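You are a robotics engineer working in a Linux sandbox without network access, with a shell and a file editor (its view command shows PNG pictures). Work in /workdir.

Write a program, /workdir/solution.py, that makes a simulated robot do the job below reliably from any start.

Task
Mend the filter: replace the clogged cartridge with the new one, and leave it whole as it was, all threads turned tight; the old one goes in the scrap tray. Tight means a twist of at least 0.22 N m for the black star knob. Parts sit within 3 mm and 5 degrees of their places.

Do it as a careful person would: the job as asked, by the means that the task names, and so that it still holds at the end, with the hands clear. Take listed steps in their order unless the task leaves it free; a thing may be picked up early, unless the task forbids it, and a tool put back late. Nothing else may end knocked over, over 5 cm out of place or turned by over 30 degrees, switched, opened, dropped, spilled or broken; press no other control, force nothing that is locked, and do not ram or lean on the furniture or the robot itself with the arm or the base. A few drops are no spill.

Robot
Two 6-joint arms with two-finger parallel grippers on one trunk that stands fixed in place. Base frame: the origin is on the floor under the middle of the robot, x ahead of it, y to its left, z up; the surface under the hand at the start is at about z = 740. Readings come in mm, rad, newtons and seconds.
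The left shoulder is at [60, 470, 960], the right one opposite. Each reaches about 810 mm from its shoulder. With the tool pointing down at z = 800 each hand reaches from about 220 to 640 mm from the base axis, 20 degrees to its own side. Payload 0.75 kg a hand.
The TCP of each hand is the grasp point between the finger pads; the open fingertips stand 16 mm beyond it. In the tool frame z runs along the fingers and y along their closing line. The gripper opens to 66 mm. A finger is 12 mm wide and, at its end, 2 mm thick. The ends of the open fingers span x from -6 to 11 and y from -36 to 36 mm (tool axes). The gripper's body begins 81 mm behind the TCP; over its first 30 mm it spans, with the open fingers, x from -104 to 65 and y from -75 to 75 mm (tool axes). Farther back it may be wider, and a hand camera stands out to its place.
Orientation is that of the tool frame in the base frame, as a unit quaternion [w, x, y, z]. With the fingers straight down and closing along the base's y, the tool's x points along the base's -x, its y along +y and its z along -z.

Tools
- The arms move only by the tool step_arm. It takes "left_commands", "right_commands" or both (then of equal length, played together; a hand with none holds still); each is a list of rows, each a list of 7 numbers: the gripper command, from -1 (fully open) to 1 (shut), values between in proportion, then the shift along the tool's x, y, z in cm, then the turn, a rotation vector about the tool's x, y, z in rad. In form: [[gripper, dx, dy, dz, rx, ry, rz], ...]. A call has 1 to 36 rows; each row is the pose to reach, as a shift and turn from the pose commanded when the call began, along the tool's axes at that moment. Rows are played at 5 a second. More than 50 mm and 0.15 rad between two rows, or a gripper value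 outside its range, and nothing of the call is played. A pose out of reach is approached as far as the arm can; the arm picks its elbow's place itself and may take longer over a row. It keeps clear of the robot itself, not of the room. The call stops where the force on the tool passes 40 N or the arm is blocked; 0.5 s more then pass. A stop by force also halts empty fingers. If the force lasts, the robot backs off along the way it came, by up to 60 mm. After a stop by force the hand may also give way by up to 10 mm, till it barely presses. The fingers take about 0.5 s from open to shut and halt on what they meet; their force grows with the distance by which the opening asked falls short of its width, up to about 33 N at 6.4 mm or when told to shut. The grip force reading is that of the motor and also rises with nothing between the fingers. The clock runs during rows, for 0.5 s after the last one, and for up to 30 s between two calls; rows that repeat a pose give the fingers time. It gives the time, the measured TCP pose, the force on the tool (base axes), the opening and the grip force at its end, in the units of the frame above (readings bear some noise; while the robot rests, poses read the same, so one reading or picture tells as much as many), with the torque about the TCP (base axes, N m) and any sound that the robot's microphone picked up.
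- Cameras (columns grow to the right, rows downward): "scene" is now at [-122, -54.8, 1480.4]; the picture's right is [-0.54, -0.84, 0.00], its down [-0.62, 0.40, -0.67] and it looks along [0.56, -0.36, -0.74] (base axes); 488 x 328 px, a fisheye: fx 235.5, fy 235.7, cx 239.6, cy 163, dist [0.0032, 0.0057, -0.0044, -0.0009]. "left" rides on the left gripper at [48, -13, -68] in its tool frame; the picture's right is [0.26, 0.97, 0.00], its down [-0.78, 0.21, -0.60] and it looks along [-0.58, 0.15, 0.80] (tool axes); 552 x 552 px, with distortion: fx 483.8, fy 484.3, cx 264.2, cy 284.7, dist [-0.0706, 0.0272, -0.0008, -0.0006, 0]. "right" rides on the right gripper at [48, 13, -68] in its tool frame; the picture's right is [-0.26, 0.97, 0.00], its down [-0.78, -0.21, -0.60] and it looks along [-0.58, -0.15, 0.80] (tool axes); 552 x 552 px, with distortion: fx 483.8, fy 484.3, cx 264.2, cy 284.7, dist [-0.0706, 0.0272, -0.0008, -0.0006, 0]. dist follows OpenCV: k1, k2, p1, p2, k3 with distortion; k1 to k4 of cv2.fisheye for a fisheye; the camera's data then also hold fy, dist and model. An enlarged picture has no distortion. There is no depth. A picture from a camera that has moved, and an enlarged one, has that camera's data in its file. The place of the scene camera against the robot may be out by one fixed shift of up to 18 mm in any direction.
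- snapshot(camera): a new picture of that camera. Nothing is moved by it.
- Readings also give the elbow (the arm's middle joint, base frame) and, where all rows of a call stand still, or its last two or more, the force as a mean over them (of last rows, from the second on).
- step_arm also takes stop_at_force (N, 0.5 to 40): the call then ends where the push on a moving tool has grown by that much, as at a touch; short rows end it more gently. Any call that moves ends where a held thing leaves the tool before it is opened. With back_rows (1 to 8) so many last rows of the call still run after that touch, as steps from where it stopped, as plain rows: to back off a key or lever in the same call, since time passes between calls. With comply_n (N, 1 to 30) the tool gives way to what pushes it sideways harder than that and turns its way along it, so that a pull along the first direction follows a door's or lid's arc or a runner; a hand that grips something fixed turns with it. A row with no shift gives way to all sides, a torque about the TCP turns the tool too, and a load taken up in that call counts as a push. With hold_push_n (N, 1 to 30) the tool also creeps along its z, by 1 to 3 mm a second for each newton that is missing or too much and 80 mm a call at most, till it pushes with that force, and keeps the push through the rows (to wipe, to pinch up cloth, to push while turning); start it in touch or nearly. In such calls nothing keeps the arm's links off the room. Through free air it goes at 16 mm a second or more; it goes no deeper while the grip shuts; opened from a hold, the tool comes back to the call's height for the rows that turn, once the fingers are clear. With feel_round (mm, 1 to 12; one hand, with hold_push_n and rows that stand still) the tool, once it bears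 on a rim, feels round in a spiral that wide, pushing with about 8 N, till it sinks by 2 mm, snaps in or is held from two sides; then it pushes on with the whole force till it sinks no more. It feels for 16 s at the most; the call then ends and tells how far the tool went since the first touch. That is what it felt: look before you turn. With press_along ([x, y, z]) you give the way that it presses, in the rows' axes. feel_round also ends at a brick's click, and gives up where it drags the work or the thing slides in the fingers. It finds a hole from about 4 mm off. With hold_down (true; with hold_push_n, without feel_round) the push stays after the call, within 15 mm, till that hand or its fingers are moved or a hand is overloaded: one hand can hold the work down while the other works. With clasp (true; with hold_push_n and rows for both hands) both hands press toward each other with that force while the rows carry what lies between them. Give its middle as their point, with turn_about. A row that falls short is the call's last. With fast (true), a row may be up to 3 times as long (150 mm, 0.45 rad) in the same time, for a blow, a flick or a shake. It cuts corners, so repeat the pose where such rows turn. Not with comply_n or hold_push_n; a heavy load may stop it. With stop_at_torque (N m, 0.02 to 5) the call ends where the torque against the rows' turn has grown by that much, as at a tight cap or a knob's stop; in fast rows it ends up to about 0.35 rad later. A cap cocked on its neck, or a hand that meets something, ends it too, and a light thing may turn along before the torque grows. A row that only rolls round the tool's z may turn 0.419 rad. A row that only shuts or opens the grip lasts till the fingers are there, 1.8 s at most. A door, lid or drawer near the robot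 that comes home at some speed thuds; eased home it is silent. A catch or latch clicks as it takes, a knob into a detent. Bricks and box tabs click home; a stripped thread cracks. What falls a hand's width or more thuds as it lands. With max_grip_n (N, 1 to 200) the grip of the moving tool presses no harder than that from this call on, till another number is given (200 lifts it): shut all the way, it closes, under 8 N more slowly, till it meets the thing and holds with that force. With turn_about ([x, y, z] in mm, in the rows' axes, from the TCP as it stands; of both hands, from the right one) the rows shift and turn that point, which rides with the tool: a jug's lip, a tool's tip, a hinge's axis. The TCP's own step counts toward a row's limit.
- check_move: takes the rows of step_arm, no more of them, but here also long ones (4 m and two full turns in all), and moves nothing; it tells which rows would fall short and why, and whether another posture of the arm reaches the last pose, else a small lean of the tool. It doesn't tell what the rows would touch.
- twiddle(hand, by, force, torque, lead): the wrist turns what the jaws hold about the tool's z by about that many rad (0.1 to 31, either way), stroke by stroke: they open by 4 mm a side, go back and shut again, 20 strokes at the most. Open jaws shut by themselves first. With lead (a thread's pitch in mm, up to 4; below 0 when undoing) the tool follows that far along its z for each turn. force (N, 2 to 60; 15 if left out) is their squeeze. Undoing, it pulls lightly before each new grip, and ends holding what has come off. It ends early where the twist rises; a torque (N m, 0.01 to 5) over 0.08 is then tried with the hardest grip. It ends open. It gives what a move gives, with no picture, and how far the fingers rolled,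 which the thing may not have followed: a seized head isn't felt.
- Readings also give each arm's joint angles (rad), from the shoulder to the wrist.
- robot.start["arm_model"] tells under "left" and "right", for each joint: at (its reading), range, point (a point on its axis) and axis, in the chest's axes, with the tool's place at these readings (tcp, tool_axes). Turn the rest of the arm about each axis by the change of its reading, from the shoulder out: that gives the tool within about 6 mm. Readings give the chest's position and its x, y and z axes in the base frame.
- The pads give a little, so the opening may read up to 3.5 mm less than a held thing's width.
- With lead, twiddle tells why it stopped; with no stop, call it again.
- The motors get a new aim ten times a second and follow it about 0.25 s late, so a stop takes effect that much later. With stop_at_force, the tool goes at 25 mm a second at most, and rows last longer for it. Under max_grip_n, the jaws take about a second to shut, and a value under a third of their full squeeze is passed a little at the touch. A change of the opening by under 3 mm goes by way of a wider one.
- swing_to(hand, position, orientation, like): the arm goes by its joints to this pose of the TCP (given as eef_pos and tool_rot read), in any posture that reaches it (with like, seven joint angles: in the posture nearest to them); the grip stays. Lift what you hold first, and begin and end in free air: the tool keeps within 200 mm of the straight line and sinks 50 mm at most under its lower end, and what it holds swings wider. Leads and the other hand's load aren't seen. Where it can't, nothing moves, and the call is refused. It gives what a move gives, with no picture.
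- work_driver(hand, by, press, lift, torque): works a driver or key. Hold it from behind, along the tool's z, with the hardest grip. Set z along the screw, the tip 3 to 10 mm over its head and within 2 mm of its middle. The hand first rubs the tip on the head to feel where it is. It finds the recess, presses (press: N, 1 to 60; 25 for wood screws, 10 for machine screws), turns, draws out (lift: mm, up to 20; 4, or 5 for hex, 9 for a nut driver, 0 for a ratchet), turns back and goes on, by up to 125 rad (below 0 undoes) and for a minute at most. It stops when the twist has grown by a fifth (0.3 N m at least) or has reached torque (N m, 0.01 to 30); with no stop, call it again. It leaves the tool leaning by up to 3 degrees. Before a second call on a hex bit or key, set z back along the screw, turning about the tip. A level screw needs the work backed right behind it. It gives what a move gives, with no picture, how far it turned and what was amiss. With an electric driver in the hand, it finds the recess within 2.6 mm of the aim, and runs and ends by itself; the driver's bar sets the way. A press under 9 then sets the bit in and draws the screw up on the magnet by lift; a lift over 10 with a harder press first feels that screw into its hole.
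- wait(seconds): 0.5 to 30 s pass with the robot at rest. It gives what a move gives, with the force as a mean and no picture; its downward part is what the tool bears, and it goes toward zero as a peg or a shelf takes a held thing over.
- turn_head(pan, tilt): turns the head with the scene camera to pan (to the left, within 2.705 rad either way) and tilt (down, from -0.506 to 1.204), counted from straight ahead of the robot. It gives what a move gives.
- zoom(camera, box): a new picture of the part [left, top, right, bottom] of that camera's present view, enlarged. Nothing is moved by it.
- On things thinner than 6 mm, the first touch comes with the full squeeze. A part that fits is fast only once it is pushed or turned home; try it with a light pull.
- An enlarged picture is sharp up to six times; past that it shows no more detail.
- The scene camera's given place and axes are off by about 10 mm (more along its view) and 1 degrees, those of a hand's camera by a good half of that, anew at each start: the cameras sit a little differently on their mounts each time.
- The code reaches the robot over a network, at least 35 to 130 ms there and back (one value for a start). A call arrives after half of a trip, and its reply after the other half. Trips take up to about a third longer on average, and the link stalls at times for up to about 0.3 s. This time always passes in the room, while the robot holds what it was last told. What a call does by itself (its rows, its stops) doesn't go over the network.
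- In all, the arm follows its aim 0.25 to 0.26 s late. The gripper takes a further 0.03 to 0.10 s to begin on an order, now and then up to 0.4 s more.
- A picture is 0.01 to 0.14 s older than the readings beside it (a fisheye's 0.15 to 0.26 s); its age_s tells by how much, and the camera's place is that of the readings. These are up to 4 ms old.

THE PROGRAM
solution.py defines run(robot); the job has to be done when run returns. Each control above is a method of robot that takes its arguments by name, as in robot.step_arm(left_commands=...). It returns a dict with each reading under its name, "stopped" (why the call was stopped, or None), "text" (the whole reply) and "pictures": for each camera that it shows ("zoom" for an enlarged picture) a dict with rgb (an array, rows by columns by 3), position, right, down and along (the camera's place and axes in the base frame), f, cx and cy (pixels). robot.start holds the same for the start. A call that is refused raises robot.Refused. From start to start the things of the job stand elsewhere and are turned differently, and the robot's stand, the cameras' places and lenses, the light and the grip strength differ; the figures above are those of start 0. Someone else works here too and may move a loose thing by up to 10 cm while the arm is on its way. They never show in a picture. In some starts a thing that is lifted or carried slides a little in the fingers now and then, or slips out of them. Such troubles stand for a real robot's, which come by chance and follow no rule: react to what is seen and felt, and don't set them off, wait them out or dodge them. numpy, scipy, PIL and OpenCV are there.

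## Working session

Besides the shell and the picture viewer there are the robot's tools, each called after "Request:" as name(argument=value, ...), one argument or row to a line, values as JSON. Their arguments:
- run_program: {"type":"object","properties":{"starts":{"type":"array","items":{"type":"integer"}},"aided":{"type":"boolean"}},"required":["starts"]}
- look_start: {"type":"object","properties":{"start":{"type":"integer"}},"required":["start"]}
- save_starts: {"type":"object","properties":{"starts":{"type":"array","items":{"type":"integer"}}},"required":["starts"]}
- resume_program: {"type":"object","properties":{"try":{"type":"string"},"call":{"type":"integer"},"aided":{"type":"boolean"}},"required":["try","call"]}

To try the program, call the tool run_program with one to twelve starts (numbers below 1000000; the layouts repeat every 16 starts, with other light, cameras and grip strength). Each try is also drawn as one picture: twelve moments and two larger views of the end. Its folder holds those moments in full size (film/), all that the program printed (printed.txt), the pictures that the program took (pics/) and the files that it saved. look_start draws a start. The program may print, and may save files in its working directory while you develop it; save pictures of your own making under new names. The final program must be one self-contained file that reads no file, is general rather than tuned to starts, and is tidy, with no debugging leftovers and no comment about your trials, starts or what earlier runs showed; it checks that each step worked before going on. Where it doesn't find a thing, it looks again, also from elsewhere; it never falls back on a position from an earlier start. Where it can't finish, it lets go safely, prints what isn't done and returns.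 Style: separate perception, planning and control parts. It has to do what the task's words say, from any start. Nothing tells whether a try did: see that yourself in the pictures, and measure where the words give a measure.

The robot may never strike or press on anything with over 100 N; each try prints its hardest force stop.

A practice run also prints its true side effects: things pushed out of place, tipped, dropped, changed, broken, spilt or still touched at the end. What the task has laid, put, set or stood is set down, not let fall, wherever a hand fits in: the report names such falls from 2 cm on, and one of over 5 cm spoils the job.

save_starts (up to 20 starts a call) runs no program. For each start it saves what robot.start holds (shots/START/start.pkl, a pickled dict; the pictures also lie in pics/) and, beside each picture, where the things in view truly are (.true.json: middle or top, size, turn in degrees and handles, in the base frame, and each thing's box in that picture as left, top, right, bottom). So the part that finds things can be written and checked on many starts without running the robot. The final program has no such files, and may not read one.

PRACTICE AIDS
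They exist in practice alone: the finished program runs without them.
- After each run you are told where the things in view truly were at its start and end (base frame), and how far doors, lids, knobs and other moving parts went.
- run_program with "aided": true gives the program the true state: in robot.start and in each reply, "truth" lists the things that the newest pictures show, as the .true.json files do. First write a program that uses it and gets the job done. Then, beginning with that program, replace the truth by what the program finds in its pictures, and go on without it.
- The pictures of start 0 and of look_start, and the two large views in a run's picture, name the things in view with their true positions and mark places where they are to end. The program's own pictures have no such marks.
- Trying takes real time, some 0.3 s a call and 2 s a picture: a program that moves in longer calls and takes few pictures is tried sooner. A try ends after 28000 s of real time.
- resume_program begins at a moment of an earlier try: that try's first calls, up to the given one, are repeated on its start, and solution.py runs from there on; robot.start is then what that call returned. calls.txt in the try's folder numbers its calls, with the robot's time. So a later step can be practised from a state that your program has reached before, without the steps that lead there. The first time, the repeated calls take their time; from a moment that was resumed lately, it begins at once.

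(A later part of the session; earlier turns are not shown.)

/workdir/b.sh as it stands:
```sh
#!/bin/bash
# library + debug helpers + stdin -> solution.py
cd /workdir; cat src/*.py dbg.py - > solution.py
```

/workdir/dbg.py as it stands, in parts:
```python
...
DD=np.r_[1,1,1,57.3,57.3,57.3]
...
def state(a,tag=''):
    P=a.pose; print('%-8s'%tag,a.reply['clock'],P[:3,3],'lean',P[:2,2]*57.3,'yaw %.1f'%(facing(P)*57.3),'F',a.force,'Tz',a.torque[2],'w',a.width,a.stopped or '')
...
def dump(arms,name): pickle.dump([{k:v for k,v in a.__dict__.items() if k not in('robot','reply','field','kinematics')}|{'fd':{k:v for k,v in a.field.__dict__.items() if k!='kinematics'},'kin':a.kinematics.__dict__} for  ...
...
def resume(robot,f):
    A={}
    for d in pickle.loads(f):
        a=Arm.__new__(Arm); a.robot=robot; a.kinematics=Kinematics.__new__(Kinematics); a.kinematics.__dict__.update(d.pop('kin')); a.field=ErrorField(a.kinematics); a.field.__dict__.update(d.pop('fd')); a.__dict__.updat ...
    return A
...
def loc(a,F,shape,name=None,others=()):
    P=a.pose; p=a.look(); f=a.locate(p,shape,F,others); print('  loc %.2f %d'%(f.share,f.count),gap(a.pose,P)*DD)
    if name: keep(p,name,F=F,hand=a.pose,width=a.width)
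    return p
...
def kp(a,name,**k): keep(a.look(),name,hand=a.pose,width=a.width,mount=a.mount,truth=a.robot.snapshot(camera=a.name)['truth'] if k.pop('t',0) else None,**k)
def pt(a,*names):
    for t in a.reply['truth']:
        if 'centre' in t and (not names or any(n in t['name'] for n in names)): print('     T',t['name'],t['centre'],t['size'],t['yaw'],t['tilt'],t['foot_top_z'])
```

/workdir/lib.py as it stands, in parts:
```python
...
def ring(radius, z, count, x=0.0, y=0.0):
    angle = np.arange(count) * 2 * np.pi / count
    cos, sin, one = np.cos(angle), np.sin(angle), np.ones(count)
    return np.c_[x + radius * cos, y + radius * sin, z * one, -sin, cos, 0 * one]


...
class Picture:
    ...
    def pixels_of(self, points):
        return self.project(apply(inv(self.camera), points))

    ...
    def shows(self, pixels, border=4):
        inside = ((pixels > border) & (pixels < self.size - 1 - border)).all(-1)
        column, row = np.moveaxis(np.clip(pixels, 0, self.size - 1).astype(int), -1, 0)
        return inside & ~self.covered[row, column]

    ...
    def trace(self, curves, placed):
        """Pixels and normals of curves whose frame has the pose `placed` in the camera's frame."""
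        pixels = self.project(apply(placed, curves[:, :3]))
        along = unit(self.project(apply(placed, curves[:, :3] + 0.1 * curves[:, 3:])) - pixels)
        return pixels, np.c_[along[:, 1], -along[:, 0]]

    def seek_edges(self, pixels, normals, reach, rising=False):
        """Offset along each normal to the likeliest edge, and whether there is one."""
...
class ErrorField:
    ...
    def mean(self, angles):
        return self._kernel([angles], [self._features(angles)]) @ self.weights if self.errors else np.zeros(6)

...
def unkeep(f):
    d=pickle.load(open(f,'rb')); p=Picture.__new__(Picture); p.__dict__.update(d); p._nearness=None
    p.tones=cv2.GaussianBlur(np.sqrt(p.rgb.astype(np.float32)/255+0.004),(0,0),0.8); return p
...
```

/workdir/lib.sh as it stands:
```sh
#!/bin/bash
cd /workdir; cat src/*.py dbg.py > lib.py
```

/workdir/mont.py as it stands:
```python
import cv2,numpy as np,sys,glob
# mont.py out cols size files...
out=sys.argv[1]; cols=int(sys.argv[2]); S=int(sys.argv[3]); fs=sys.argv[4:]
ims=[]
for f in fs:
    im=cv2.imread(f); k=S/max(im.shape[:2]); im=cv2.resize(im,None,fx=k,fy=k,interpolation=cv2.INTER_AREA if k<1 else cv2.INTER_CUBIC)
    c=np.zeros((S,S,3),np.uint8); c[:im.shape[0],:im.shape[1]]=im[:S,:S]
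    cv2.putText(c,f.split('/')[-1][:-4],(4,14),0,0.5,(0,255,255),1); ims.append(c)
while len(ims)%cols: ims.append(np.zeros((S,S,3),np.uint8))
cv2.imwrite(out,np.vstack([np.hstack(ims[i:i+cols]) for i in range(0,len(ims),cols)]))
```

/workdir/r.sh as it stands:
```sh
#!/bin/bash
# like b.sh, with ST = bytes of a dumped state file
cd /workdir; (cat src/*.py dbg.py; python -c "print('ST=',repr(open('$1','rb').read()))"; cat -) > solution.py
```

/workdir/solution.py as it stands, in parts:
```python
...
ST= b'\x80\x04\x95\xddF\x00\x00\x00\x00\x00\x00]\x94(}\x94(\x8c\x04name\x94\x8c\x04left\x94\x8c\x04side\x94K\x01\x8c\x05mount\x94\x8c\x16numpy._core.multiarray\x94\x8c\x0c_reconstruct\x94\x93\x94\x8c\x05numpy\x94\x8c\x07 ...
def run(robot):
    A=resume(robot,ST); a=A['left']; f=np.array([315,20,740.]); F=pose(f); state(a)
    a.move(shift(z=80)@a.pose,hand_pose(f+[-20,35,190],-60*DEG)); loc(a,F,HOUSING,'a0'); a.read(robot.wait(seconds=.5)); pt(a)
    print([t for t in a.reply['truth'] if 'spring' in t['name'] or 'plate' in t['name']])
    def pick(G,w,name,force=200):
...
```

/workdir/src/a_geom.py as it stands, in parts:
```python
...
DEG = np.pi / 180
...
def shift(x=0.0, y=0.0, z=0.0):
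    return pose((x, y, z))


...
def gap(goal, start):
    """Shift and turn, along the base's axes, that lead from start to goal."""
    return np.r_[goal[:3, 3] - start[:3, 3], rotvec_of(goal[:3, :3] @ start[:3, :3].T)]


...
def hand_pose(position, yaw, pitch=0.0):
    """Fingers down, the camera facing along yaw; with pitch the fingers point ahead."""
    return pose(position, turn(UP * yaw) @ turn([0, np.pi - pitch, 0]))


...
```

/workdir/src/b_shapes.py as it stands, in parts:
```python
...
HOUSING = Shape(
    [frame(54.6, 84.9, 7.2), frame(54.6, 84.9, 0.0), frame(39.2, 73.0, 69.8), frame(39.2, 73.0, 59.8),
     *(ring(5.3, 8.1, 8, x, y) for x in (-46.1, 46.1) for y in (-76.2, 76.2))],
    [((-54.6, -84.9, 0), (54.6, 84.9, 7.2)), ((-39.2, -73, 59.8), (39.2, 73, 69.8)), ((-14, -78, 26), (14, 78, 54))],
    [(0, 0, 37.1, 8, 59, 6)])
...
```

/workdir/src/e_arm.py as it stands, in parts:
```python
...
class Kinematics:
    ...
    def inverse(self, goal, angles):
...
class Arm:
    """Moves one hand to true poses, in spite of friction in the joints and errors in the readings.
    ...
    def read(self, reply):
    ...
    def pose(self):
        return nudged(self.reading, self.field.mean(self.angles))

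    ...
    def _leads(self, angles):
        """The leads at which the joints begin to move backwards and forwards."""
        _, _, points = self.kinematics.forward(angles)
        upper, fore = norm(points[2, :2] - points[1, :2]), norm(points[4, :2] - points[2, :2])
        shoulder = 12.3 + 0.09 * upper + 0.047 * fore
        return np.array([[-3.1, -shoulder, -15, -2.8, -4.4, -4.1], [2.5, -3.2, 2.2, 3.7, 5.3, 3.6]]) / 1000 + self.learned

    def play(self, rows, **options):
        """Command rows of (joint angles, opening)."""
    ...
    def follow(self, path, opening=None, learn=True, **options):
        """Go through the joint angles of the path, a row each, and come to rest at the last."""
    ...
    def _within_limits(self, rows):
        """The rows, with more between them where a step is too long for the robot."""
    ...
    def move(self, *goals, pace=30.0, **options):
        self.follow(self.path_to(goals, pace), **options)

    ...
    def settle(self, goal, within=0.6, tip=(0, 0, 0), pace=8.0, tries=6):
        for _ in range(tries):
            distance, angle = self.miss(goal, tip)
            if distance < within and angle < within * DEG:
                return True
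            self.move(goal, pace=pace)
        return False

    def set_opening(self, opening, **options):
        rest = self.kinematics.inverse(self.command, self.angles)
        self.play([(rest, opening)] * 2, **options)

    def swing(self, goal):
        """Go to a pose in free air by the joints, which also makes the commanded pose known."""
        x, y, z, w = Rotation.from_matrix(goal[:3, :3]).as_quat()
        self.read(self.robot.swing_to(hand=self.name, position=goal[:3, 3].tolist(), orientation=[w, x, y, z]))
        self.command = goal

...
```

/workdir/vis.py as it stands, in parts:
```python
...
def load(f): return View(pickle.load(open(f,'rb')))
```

View /workdir/tmp/a.png

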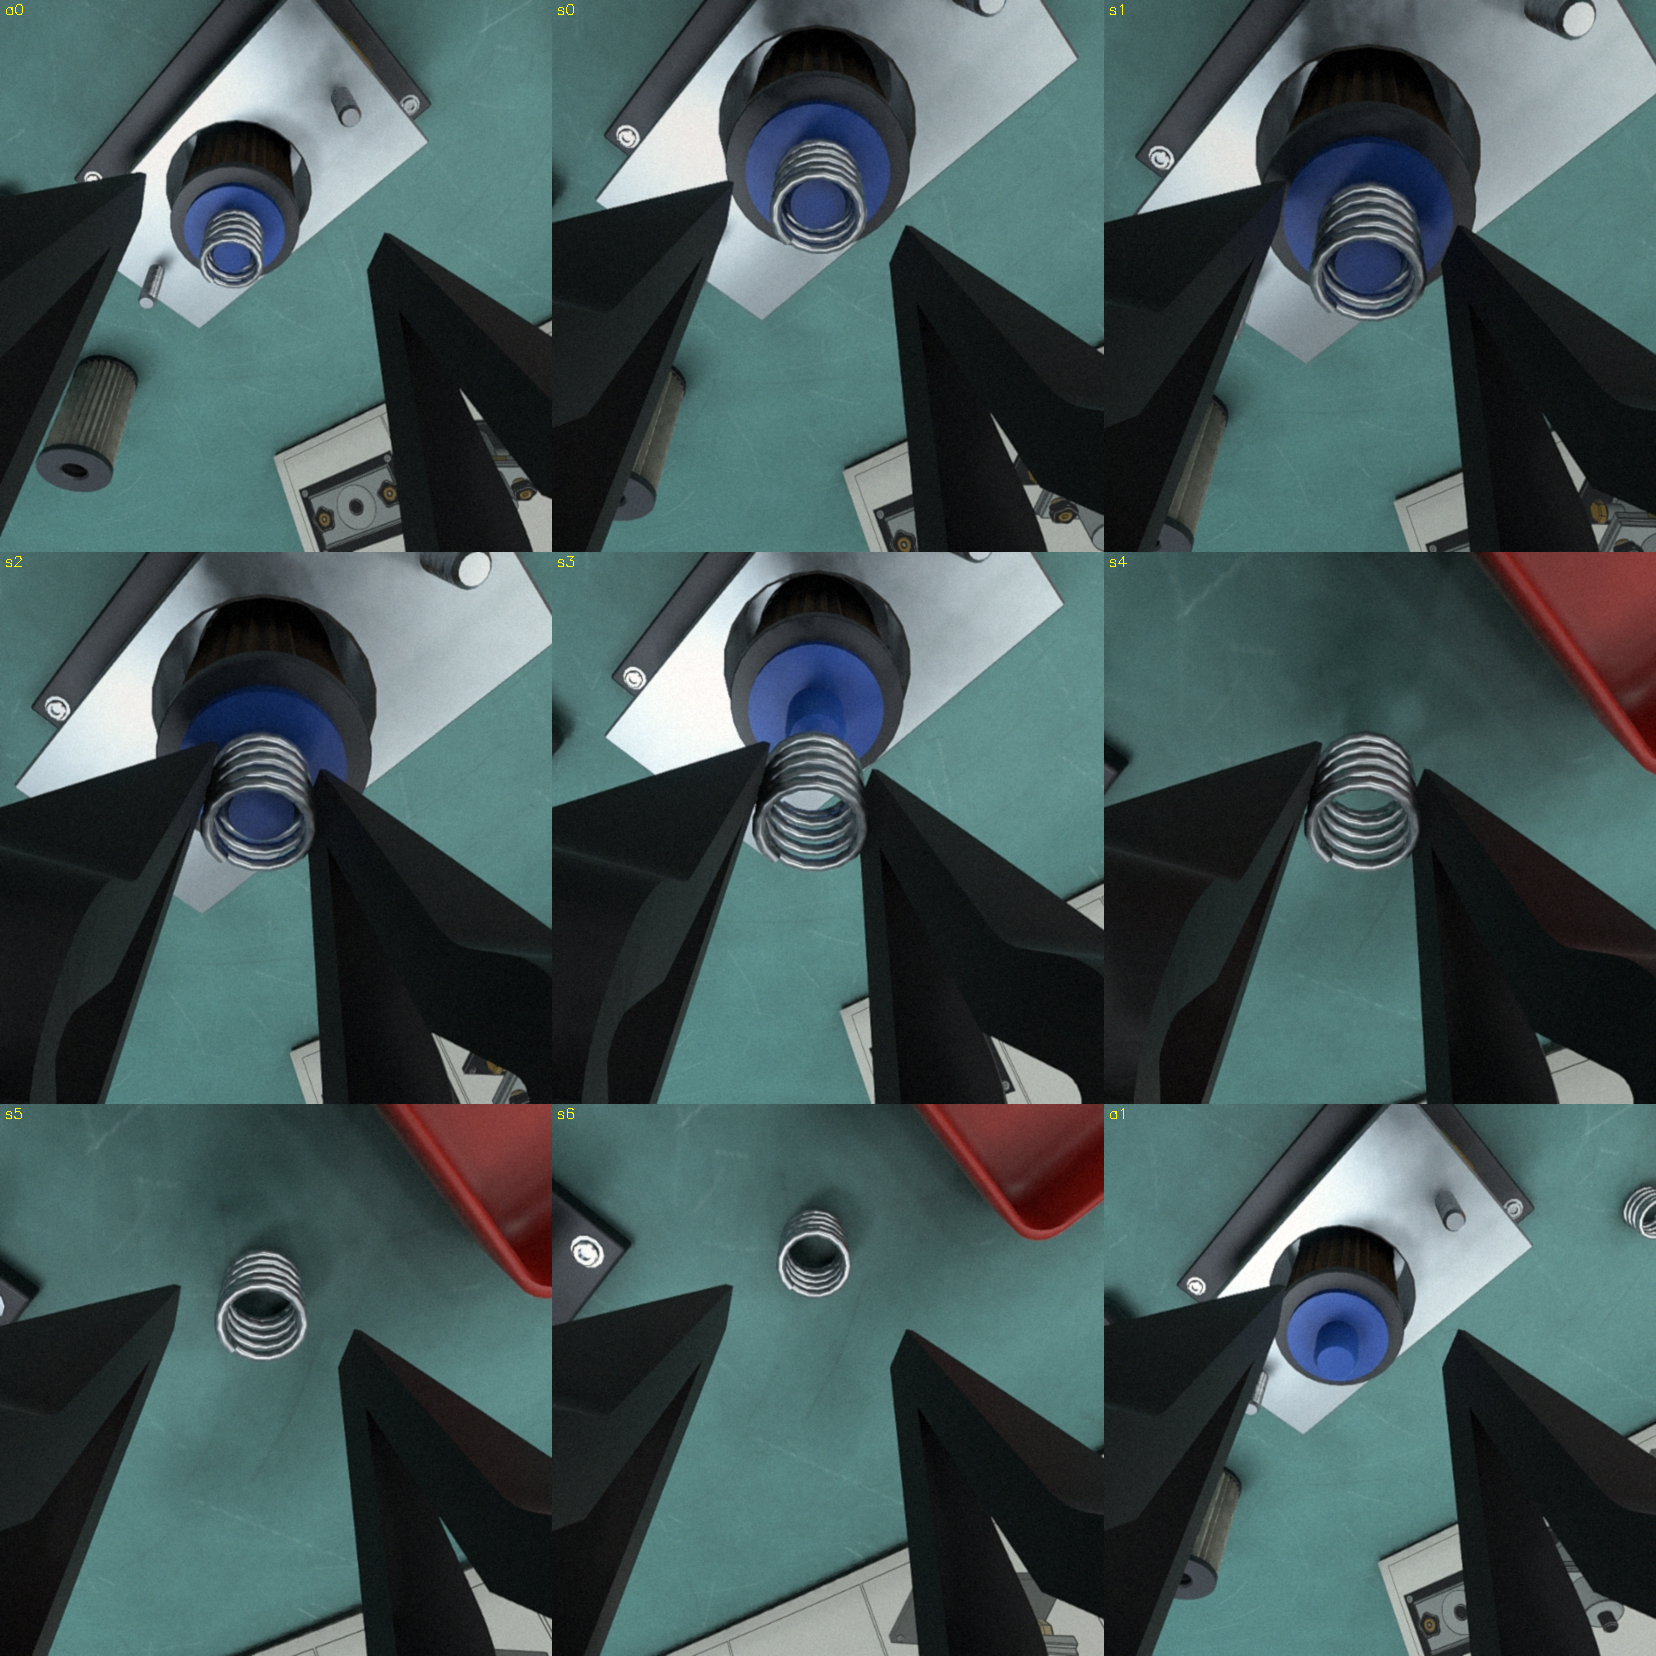

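```bash
cd /workdir
cat >> dbg.py <<'EOF'
def xpick(a,G,w,name,force=200):
    a.set_opening(w); a.move(shift(z=25)@G); kp(a,name+'0'); a.move(G,pace=6); a.settle(G,.7); state(a); kp(a,name+'1'); a.set_opening(0,max_grip_n=force); state(a); kp(a,name+'2')
def xput(a,G,w,name,top=935):
    a.move(shift(z=top-a.pose[2,3])@a.pose,shift(z=top-G[2,3])@G,shift(z=15)@G); kp(a,name+'4'); a.move(G,pace=4); state(a); a.set_opening(w); a.move(shift(z=25)@G,pace=8); kp(a,name+'5'); a.move(shift(z=60)@G); kp(a,name+'6'); a.read(a.robot.wait(seconds=.5)); pt(a,'spring','plate','cart'); a.move(shift(z=top-G[2,3])@G)
EOF
./r.sh runs/015_start2/st.pkl <<'EOF'
def run(robot):
    A=resume(robot,ST); a=A['left']; f=np.array([315,20,740.]); F=pose(f); state(a)
    G=hand_pose(f+[0,0,124],-60*DEG); xpick(a,G,30,'p'); P=a.pose; a.move(shift(z=25)@P,pace=6); kp(a,'p3');a.read(robot.wait(seconds=.5)); pt(a,'spring','plate','clog')
    xput(a,hand_pose([310,150,740+P[2,3]-833],-60*DEG),30,'p')
    a.move(hand_pose(f+[-20,35,190],-60*DEG)); loc(a,F,HOUSING,'a1'); a.set_opening(66)
    a.move(hand_pose(f+[0,0,150],0*DEG)); loc(a,F,HOUSING,'a2')
    G=hand_pose(f+[0,0,95],-30*DEG); xpick(a,G,62,'c'); P=a.pose; a.move(shift(z=75)@P,pace=6); state(a); kp(a,'c3');a.read(robot.wait(seconds=.5)); pt(a,'clog')
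    xput(a,hand_pose([405,270,744+P[2,3]-756],0*DEG),62,'c')
    for i,(d,yaw,pit) in enumerate([([-20,35,190],-60,0),([0,0,150],-30,-20),([20,-10,160],-30,-30)]):
        a.move(hand_pose(f+d,yaw*DEG,pit*DEG)); loc(a,F,HOUSING,'d%d'%i)
    dump(A.values(),'st.pkl')
EOF
```

```text
(no output)
```

Request:
resume_program(
  try="015_start2",
  call=163,
  aided=true,
)

```text
start 2: the program crashed; ended at 554 s after 56 calls; force stops 0; side effects: none; picture: runs/016_start2/film.png
truly, at the start (base frame, mm): cartridge middle [370.0, -196.0, 782.0], turned -43.0 degrees; filter hood middle [315.0, 20.0, 853.0], turned -90.0 degrees; black star knob middle [315.0, 78.0, 830.0], turned -90.0 degrees; black star knob middle [315.0, -38.0, 830.0], turned -90.0 degrees; scrap top [395.0, 270.0, 744.0], turned -90.0 degrees; scrap tray middle [395.0, 270.0, 755.0], turned -90.0 degrees; leaflet middle [650.0, 29.0, 873.0], turned -96.0 degrees
truly, at the end (base frame, mm): cartridge middle [370.0, -196.0, 782.0], turned -43.0 degrees; pressure plate middle [310.0, 149.0, 754.0], turned -90.0 degrees; filter spring middle [412.0, 147.0, 751.0], turned -90.0 degrees; filter hood middle [290.0, 261.0, 783.0], turned -90.0 degrees; black star knob middle [224.0, 150.0, 752.0], turned -65.0 degrees; black star knob middle [244.0, -117.0, 752.0], turned 127.0 degrees; clogged cartridge middle [405.0, 269.0, 786.0], turned -60.0 degrees; scrap top [395.0, 270.0, 744.0], turned -90.0 degrees; scrap tray middle [395.0, 270.0, 755.0], turned -90.0 degrees; leaflet middle [650.0, 29.0, 873.0], turned -96.0 degrees
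]
     T pressure plate [310.0, 149.0, 754.0] [38.0, 38.0, 28.0] -90.0 0 [740.0, 768.0]
     T filter spring [412.0, 147.0, 751.0] [23.0, 23.0, 22.0] -90.0 0 [740.0, 762.0]
     T clogged cartridge [315.0, 20.0, 798.0] [50.0, 50.0, 85.0] -90.0 0 [756.0, 841.0]
  loc 0.81 190 [-0.09 -0.08 -0.02 -0.04  0.01 -0.02]
  loc 0.66 86 [ 0.27 -0.69  1.07  0.01  0.29 -0.09]
         525.6 [315.19  19.98 834.98] lean [ 0.08 -0.06] yaw -29.9 F [ 1.2 -4.1 -0.4] Tz 0.0 w 61.7 
         527.0 [315.09  19.88 835.08] lean [ 0.08 -0.06] yaw -29.9 F [-1.8  1.7 -0.3] Tz 0.02 w 48.0 
         531.2 [314.39  20.66 908.39] lean [0.08 0.03] yaw -29.7 F [ 1.1 -1.4 -0.2] Tz 0.01 w 48.0 
     T clogged cartridge [314.0, 21.0, 872.0] [50.0, 50.0, 85.0] -90.0 0 [830.0, 915.0]
         539.2 [404.51 270.01 824.76] lean [ 0.05 -0.04] yaw -0.0 F [-2.8  0.9 -0.2] Tz 0.01 w 48.0 
     T cartridge [370.0, -196.0, 782.0] [50.0, 50.0, 85.0] -43.0 0 [740.0, 825.0]
     T pressure plate [310.0, 149.0, 754.0] [38.0, 38.0, 28.0] -90.0 0 [740.0, 768.0]
     T filter spring [412.0, 147.0, 751.0] [23.0, 23.0, 22.0] -90.0 0 [740.0, 762.0]
     T clogged cartridge [405.0, 269.0, 786.0] [50.0, 50.0, 85.0] -60.0 0 [744.0, 829.0]
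  loc 0.82 179 [-0.04 -0.01 -0.01 -0.01 -0.01 -0.  ]
  loc 0.92 115 [-0.36  0.53 -0.28 -0.03 -0.2   0.13]
Traceback (most recent call last):
  File "solution.py", line 772, in run
    a.move(hand_pose(f+d,yaw*DEG,pit*DEG)); loc(a,F,HOUSING,'d%d'%i)
    ~~~~~~^^^^^^^^^^^^^^^^^^^^^^^^^^^^^^^^
  File "solution.py", line 669, in move
    self.follow(self.path_to(goals, pace), **options)
    ~~~~~~~~~~~^^^^^^^^^^^^^^^^^^^^^^^^^^^^^^^^^^^^^^
  File "solution.py", line 640, in follow
    self.play(self._within_limits(rows), **options)
    ~~~~~~~~~^^^^^^^^^^^^^^^^^^^^^^^^^^^^^^^^^^^^^^
  File "solution.py", line 619, in play
    self.read(self.robot.step_arm(**{self.name + "_commands": np.round(part, 5).tolist()}, **options))
              ~~~~~~~~~~~~~~~~~~~^^^^^^^^^^^^^^^^^^^^^^^^^^^^^^^^^^^^^^^^^^^^^^^^^^^^^^^^^^^^^^^^^^^^
Refused: row 5 steps farther than a row can; nothing moved
```

```bash
cd /workdir; python mont.py tmp/a.png 4 460 runs/016*/{p0,p2,p3,p6,a1,a2,c2,c3,c5,d0,d1}.png; tail -5 runs/016*/calls.txt
```

```text
214 547.6 s step_arm
215 550.9 s step_arm
216 551.0 s snapshot
217 553.8 s step_arm
218 553.9 s snapshot
```

View /workdir/tmp/a.png

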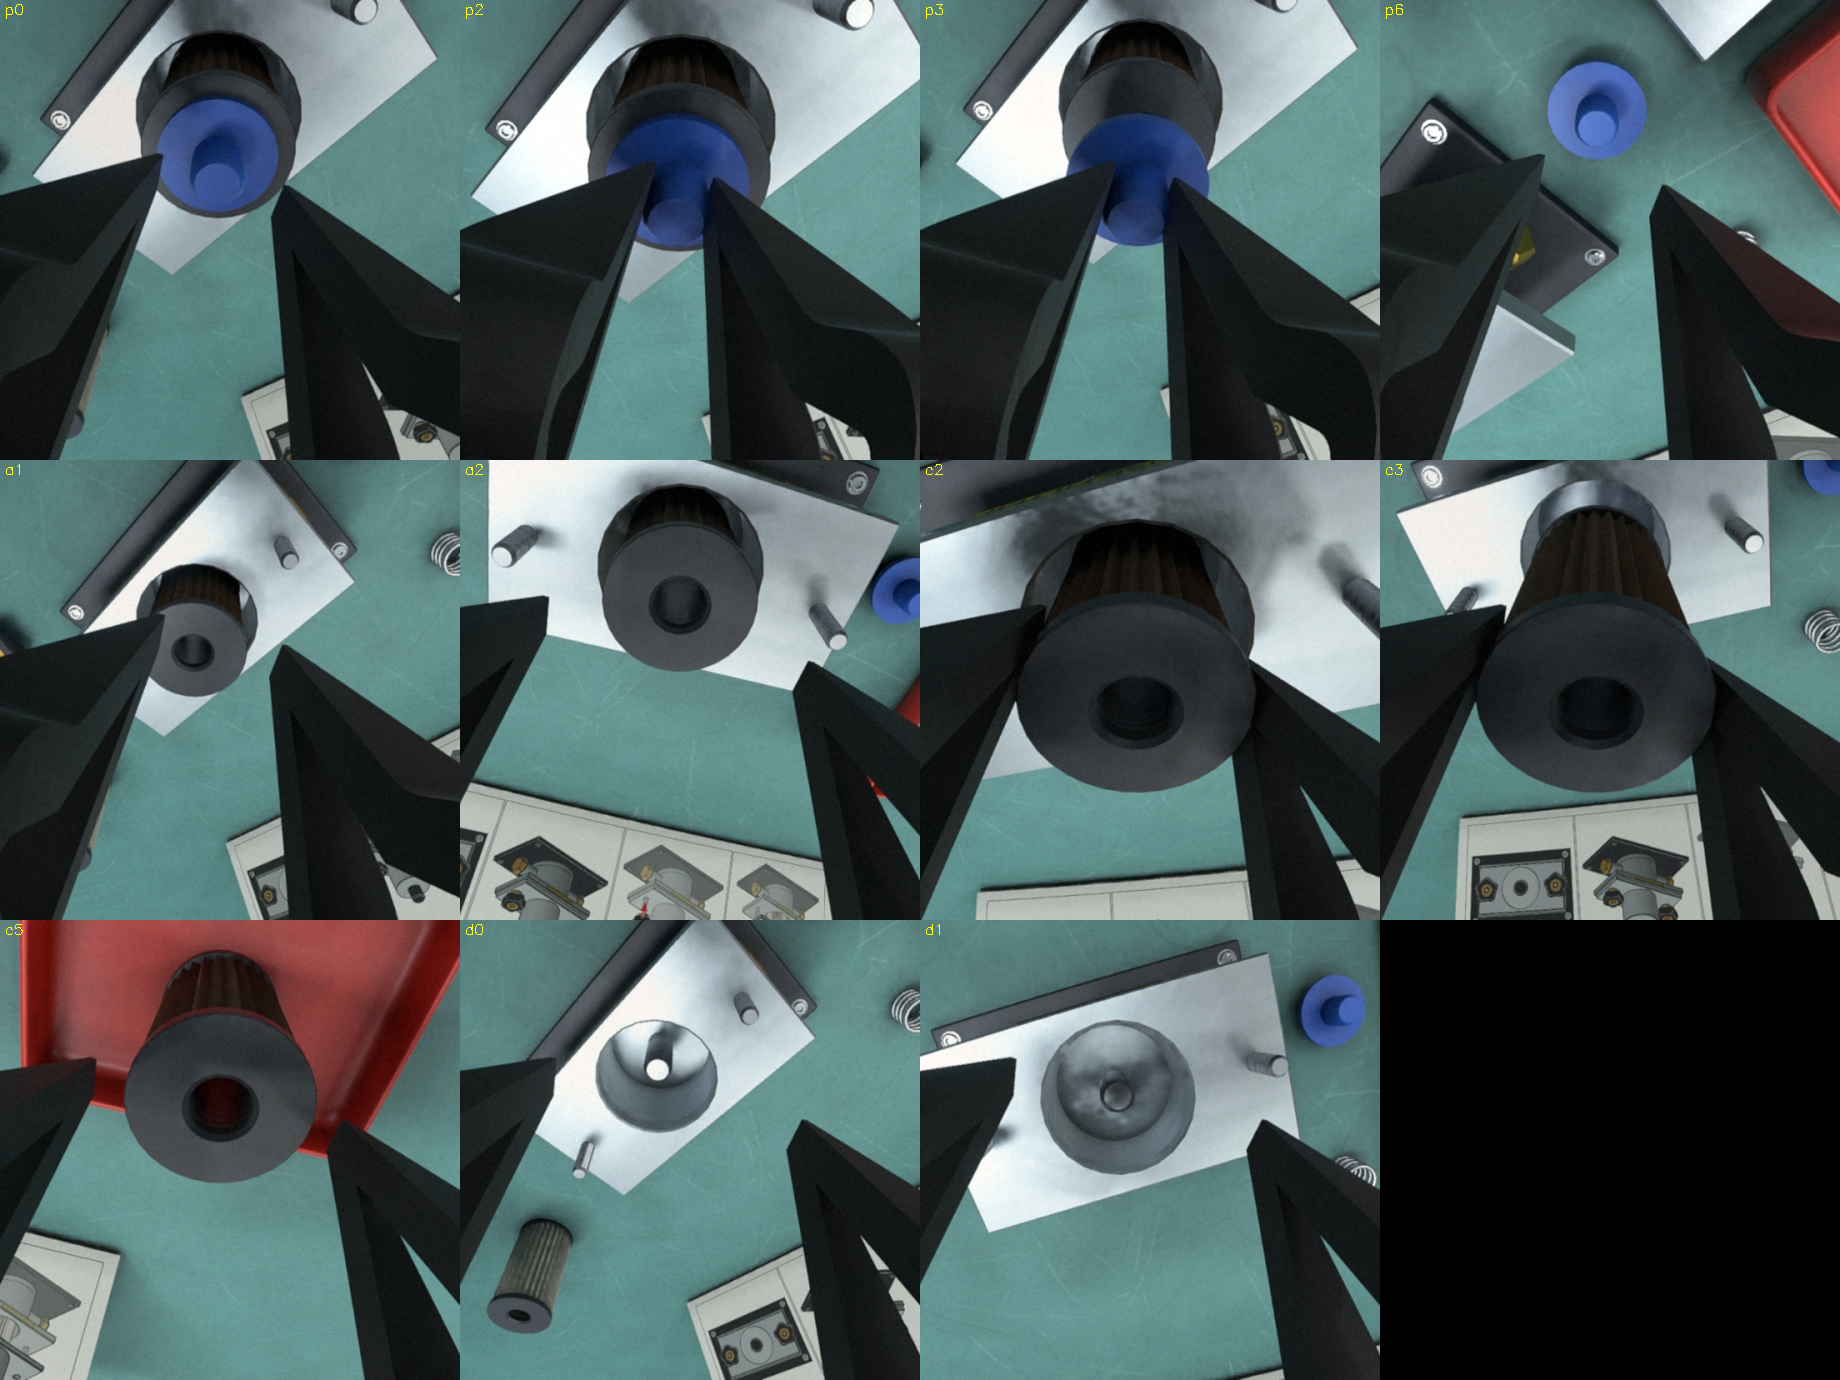

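```bash
cd /workdir; ./lib.sh; cat > m1.py <<'EOF'
from lib import *
from scipy.optimize import least_squares
def fitring(files,r,z,c=(315,20),free=(1,1,0,0),arc=None,reach=4):
    P=[unkeep(f+'.pkl') for f in files]; x=np.array([r,z,*c],float); free=np.array(free,bool)
    for it in range(4):
        obs=[]
        for p in P:
            cv=ring(x[0],x[1]+740,60,x[2],x[3]); px,n=p.trace(cv,inv(p.camera)); o,fo=p.seek_edges(px,n,reach if it<2 else 2); ok=fo&p.shows(px)
            obs.append((p,ok,px+n*o[:,None],n))
        def res(v):
            y=x.copy(); y[free]=v; out=[]
            for p,ok,t,n in obs:
                px=p.pixels_of(ring(y[0],y[1]+740,60,y[2],y[3])[:,:3]); out.append(((px-t)*n).sum(1)[ok])
            return np.concatenate(out)
        s=least_squares(res,x[free],loss='cauchy',f_scale=.5); x[free]=s.x
    return x,np.mean(np.abs(s.fun)<.8),len(s.fun)
R=lambda n,*k:['runs/0%d_start2/%s'%(n,i) for i in k]
if __name__=='__main__':
  print('stud+',fitring(R(16,'a1','d0','d1')+R(15,'a0','a1')+R(14,'d0','d2'),3.5,96,(315,78),(1,1,1,1),reach=5))
  print('stud-',fitring(R(16,'d0')+R(15,'a0')+R(14,'d0','d2'),3.5,96,(315,-38),(1,1,1,1),reach=5))
  print('bowl',fitring(R(16,'d0','d1'),31,70,free=(1,1,1,1)))
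  for z in(40,46,52,58): print('post',fitring(R(16,'d0','d1'),7,z,reach=6))
  print('floor',fitring(R(16,'d1'),30,16,free=(1,0,0,0)))
  print('cart',fitring(R(16,'a1','a2','c0'),25,101,free=(1,1,1,1)))
  print('mouth',fitring(R(16,'a1','a2','c0'),10,101,free=(1,0,1,1)))
  print('bore',fitring(R(16,'a1','a2','c0'),8.3,99,free=(1,0,1,1)))
  print('disc',fitring(R(15,'a0','a1','s3')+R(16,'p0'),19,105,free=(1,1,1,1)))
  print('boss',fitring(R(15,'a1')+R(16,'p0'),7,121,free=(1,0,1,1)))
  print('springo',fitring(R(15,'a0','s0','s1'),11.3,125,free=(1,1,1,1)))
  print('hoodhole',fitring(R(14,'c0'),5,8,(290,261-58),free=(1,0,1,1),reach=6))
  print('hoodtop',fitring(R(14,'a0','a1'),10,156,free=(1,1,1,1)))
EOF
python m1.py; python - <<'EOF'
import cv2,numpy as np
ims=[]
for f,b in(('016_start2/d0',(170,100,370,300)),('016_start2/d1',(130,100,330,300)),('016_start2/c0',(160,120,360,320)),('013_start2/g4',(140,240,300,400)),('014_start2/d2',(240,80,400,240)),('015_start2/s0',(170,90,370,290))):
    im=cv2.imread('/workdir/runs/'+f+'.png')[b[1]:b[3],b[0]:b[2]]; ims.append(cv2.resize((255*(im/255.)**.6).astype(np.uint8),(600,600),interpolation=cv2.INTER_CUBIC))
cv2.imwrite('/workdir/tmp/a.png',np.vstack([np.hstack(ims[:3]),np.hstack(ims[3:])]))
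EOF
```

```text
stud+ (array([  3.2 ,  96.11, 314.98,  78.48]), np.float64(0.6363636363636364), 418)
stud- (array([  2.93,  96.12, 314.92, -38.02]), np.float64(0.8370044052863436), 227)
bowl (array([ 31.43,  71.79, 314.59,  20.67]), np.float64(0.9916666666666667), 120)
post (array([  7.71,  47.04, 315.  ,  20.  ]), np.float64(0.5444444444444444), 90)
post (array([  7.74,  47.03, 315.  ,  20.  ]), np.float64(0.550561797752809), 89)
post (array([  6.19,  56.46, 315.  ,  20.  ]), np.float64(0.6916666666666667), 120)
post (array([  6.19,  56.45, 315.  ,  20.  ]), np.float64(0.6916666666666667), 120)
floor (array([ 31.08,  16.  , 315.  ,  20.  ]), np.float64(0.5964912280701754), 57)
cart (array([ 24.85, 100.39, 315.23,  19.58]), np.float64(0.7407407407407407), 162)
mouth (array([ 10.05, 101.  , 314.86,  19.54]), np.float64(0.9444444444444444), 180)
bore (array([  8.57,  99.  , 315.08,  19.51]), np.float64(0.7816091954022989), 174)
disc (array([ 18.57, 107.63, 314.2 ,  21.3 ]), np.float64(0.5529953917050692), 217)
boss (array([  6.6 , 121.  , 314.97,  20.23]), np.float64(0.5670103092783505), 97)
springo (array([ 10.44, 127.42, 314.3 ,  21.5 ]), np.float64(0.5608108108108109), 148)
hoodhole (array([  4.51,   8.  , 289.64, 202.78]), np.float64(1.0), 60)
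hoodtop (array([  9.61, 158.6 , 313.54,  22.26]), np.float64(0.8125), 112)
```

View /workdir/tmp/a.png

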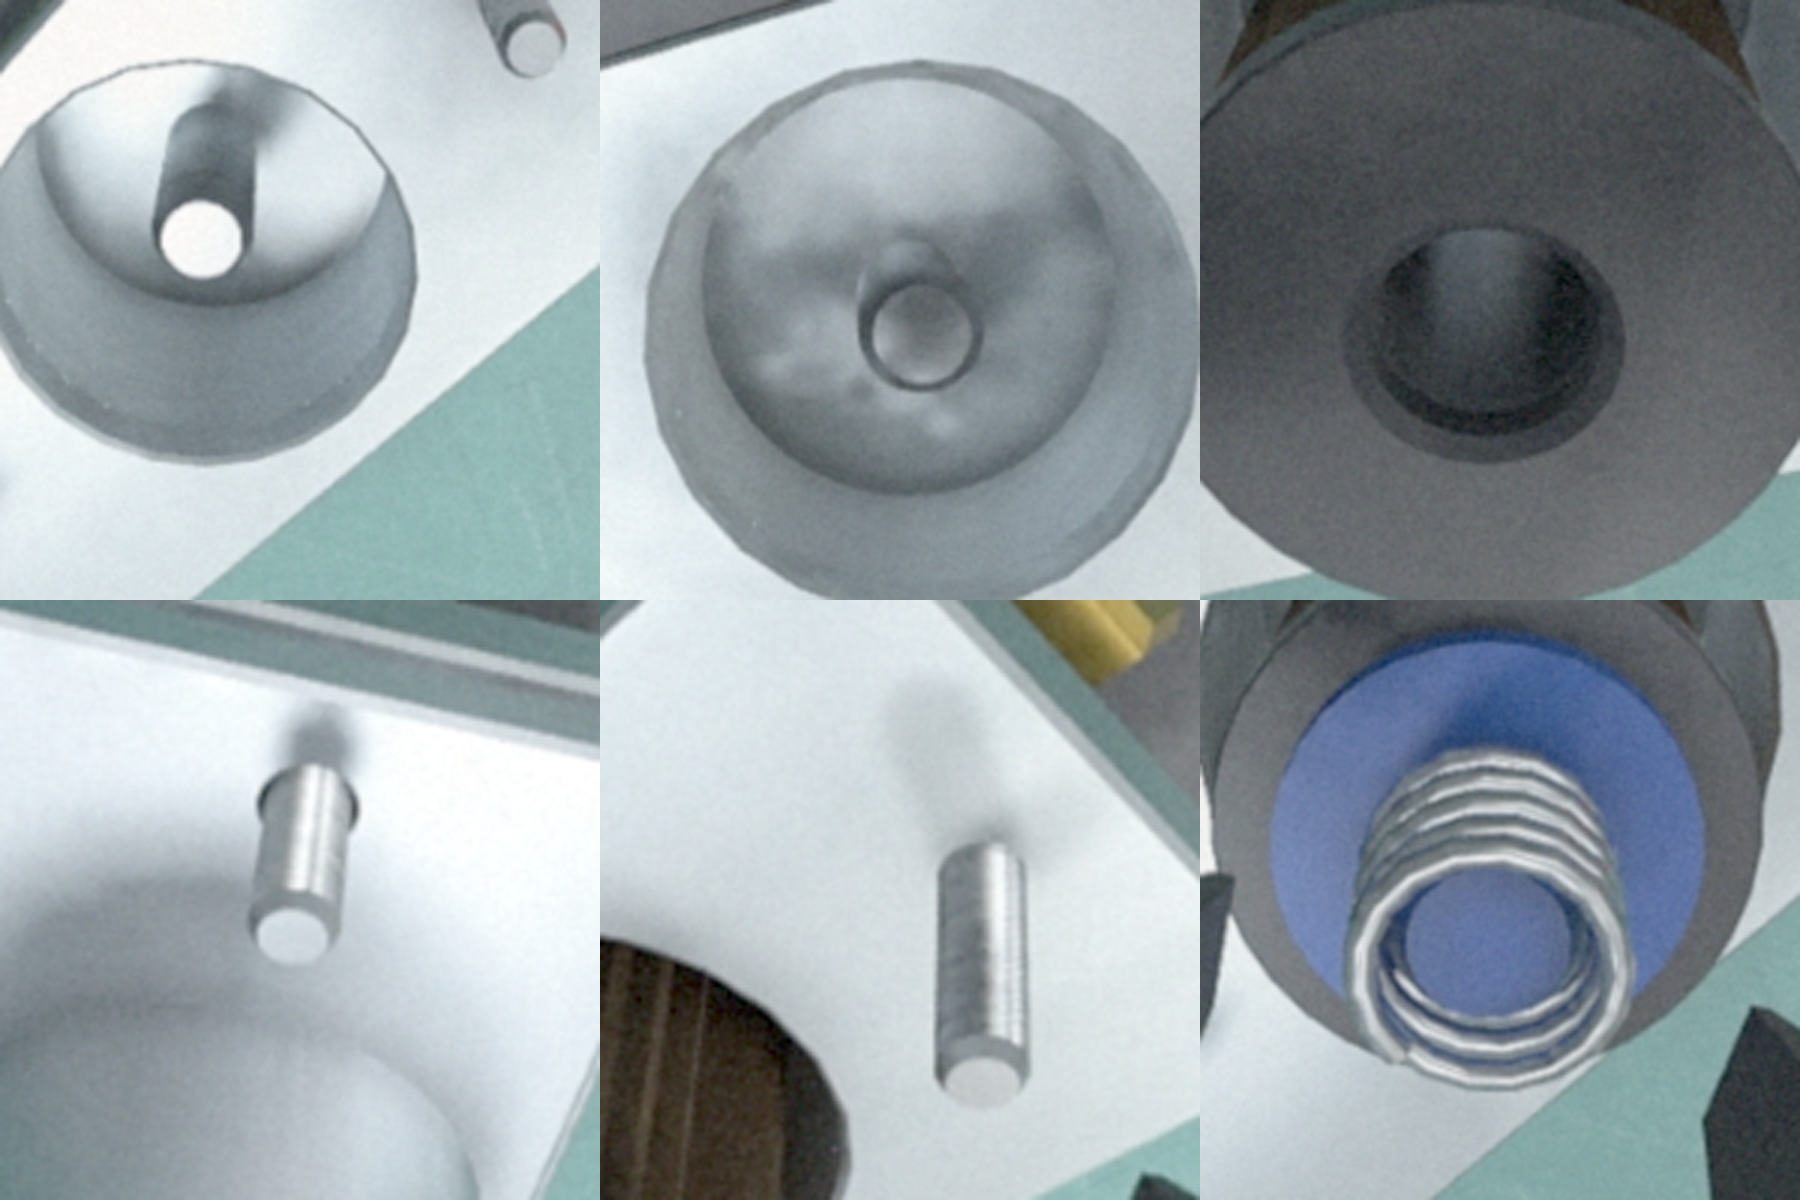

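```bash
cd /workdir
for d in runs/005_*; do echo $d $(stat -c %y $d/pics/000_left.png | cut -c12-19) $(stat -c %y $d/pics/$(ls $d/pics | tail -1) | cut -c12-19) $(stat -c %y $d/film.png | cut -c12-19) $(tail -1 $d/calls.txt); done
python - <<'EOF'
import json,numpy as np
for s in range(16):
    T=json.load(open(f'/workdir/shots/{s}/pics/000_scene.true.json'))['things']; d={t['name']:t for t in T}
    f=np.array(d['filter hood']['centre'][:2]) if 'filter hood' in d else None
    print(s,f,[(n[:7],d[n]['centre'][:2],d[n]['yaw']) for n in('cartridge','leaflet') if n in d])
EOF
```

```text
runs/005_start0 00:00:00 00:00:00 00:00:00 74 67.2 s step_arm
runs/005_start1 00:00:00 00:00:00 00:00:00 74 71.5 s step_arm
runs/005_start11 00:00:00 00:00:00 00:00:00 74 68.2 s step_arm
runs/005_start12 00:00:00 00:00:00 00:00:00 74 67.1 s step_arm
runs/005_start13 00:00:00 00:00:00 00:00:00 74 68.9 s step_arm
runs/005_start2 00:00:00 00:00:00 00:00:00 74 69.6 s step_arm
runs/005_start26 00:00:00 00:00:00 00:00:00 74 70.4 s step_arm
runs/005_start30 00:00:00 00:00:00 00:00:00 74 63.0 s step_arm
runs/005_start4 00:00:00 00:00:00 00:00:00 74 64.8 s step_arm
runs/005_start9 00:00:00 00:00:00 00:00:00 74 66.6 s step_arm
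0 [365. -80.] [('cartrid', [337.0, -256.0], -34.0), ('leaflet', [660.0, -113.0], -97.0)]
1 [315.  70.] [('cartrid', [279.0, -174.0], -112.0), ('leaflet', [587.0, 171.0], -87.0)]
2 [315.  20.] [('cartrid', [370.0, -196.0], -43.0), ('leaflet', [650.0, 29.0], -96.0)]
3 [415.  70.] [('cartrid', [406.0, -196.0], -116.0)]
4 [465. -80.] [('cartrid', [341.0, -156.0], 16.0)]
5 [315.  70.] [('cartrid', [385.0, -191.0], -130.0), ('leaflet', [638.0, -32.0], -103.0)]
6 [415. -30.] [('cartrid', [302.0, -198.0], 92.0), ('leaflet', [619.0, -136.0], -81.0)]
7 [415.  70.] [('cartrid', [295.0, -124.0], 76.0), ('leaflet', [718.0, -5.0], -86.0)]
8 [415.  70.] [('cartrid', [473.0, -265.0], -90.0)]
9 [365. -30.] [('cartrid', [418.0, -181.0], -9.0), ('leaflet', [723.0, -34.0], -90.0)]
10 [365. -30.] [('cartrid', [513.0, -220.0], -23.0), ('leaflet', [648.0, 107.0], -88.0)]
11 [315.  20.] [('cartrid', [230.0, -213.0], -139.0), ('leaflet', [616.0, 136.0], -88.0)]
12 [365.  20.] [('cartrid', [472.0, -285.0], 54.0), ('leaflet', [692.0, -47.0], -78.0)]
13 [465.  70.] [('cartrid', [377.0, -77.0], 141.0)]
14 [315.  20.] [('cartrid', [361.0, -263.0], -127.0), ('leaflet', [595.0, -100.0], -69.0)]
15 [315.  20.] [('cartrid', [460.0, 11.0], 63.0), ('leaflet', [659.0, -32.0], -88.0)]
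```

```bash
cd /workdir; ./b.sh <<'EOF'
def run(robot):
    a=Arm(robot,'left'); K=a.kinematics; rng=np.random.default_rng(0); out={}
    for pi,G0 in enumerate([hand_pose([420,130,900],-90*DEG),hand_pose([300,250,860],-40*DEG,15*DEG)]):
        a.swing(G0)
        S={'plain':None,'d12':[12,-10,8,-6,4,-2,0,0],'d6':[6,-5,4,-3,2,-1,0,0],'d8long':[8,-7,6,-5,4,-3,2,-1,0,1,-2,3],'d20':[20,-17,14,-11,8,-5,2,0]}
        for n,amp in S.items():
            E=[];Q=[]
            for t in range(10):
                G=shift(*rng.uniform(-3,3,3))@G0; q=K.inverse(G,a.angles)
                if amp is None: a.follow([q],learn=False)
                else:
                    lo,hi=a._leads(q); m=(lo+hi)/2; h=(hi-lo)/2; way=np.sign(q-a.angles)
                    rows=[]
                    for i,x in enumerate(amp):
                        s=(-1)**i; rows.append((q+m+way*s*(h+s*x/1000*np.array([.5,.5,.5,1,1,1])),66))
                    a.play(a._within_limits(rows+[(q+m,66)]))
                E.append(gap(a.reading,G)*DD); Q.append((a.angles-q)*1000)
            E=np.array(E);Q=np.array(Q); print(pi,n,'mean',E.mean(0)[:3],'sd',E.std(0),'| q mean',Q.mean(0).round(1),'sd',Q.std(0).round(1))
EOF
```

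```text
(no output)
```

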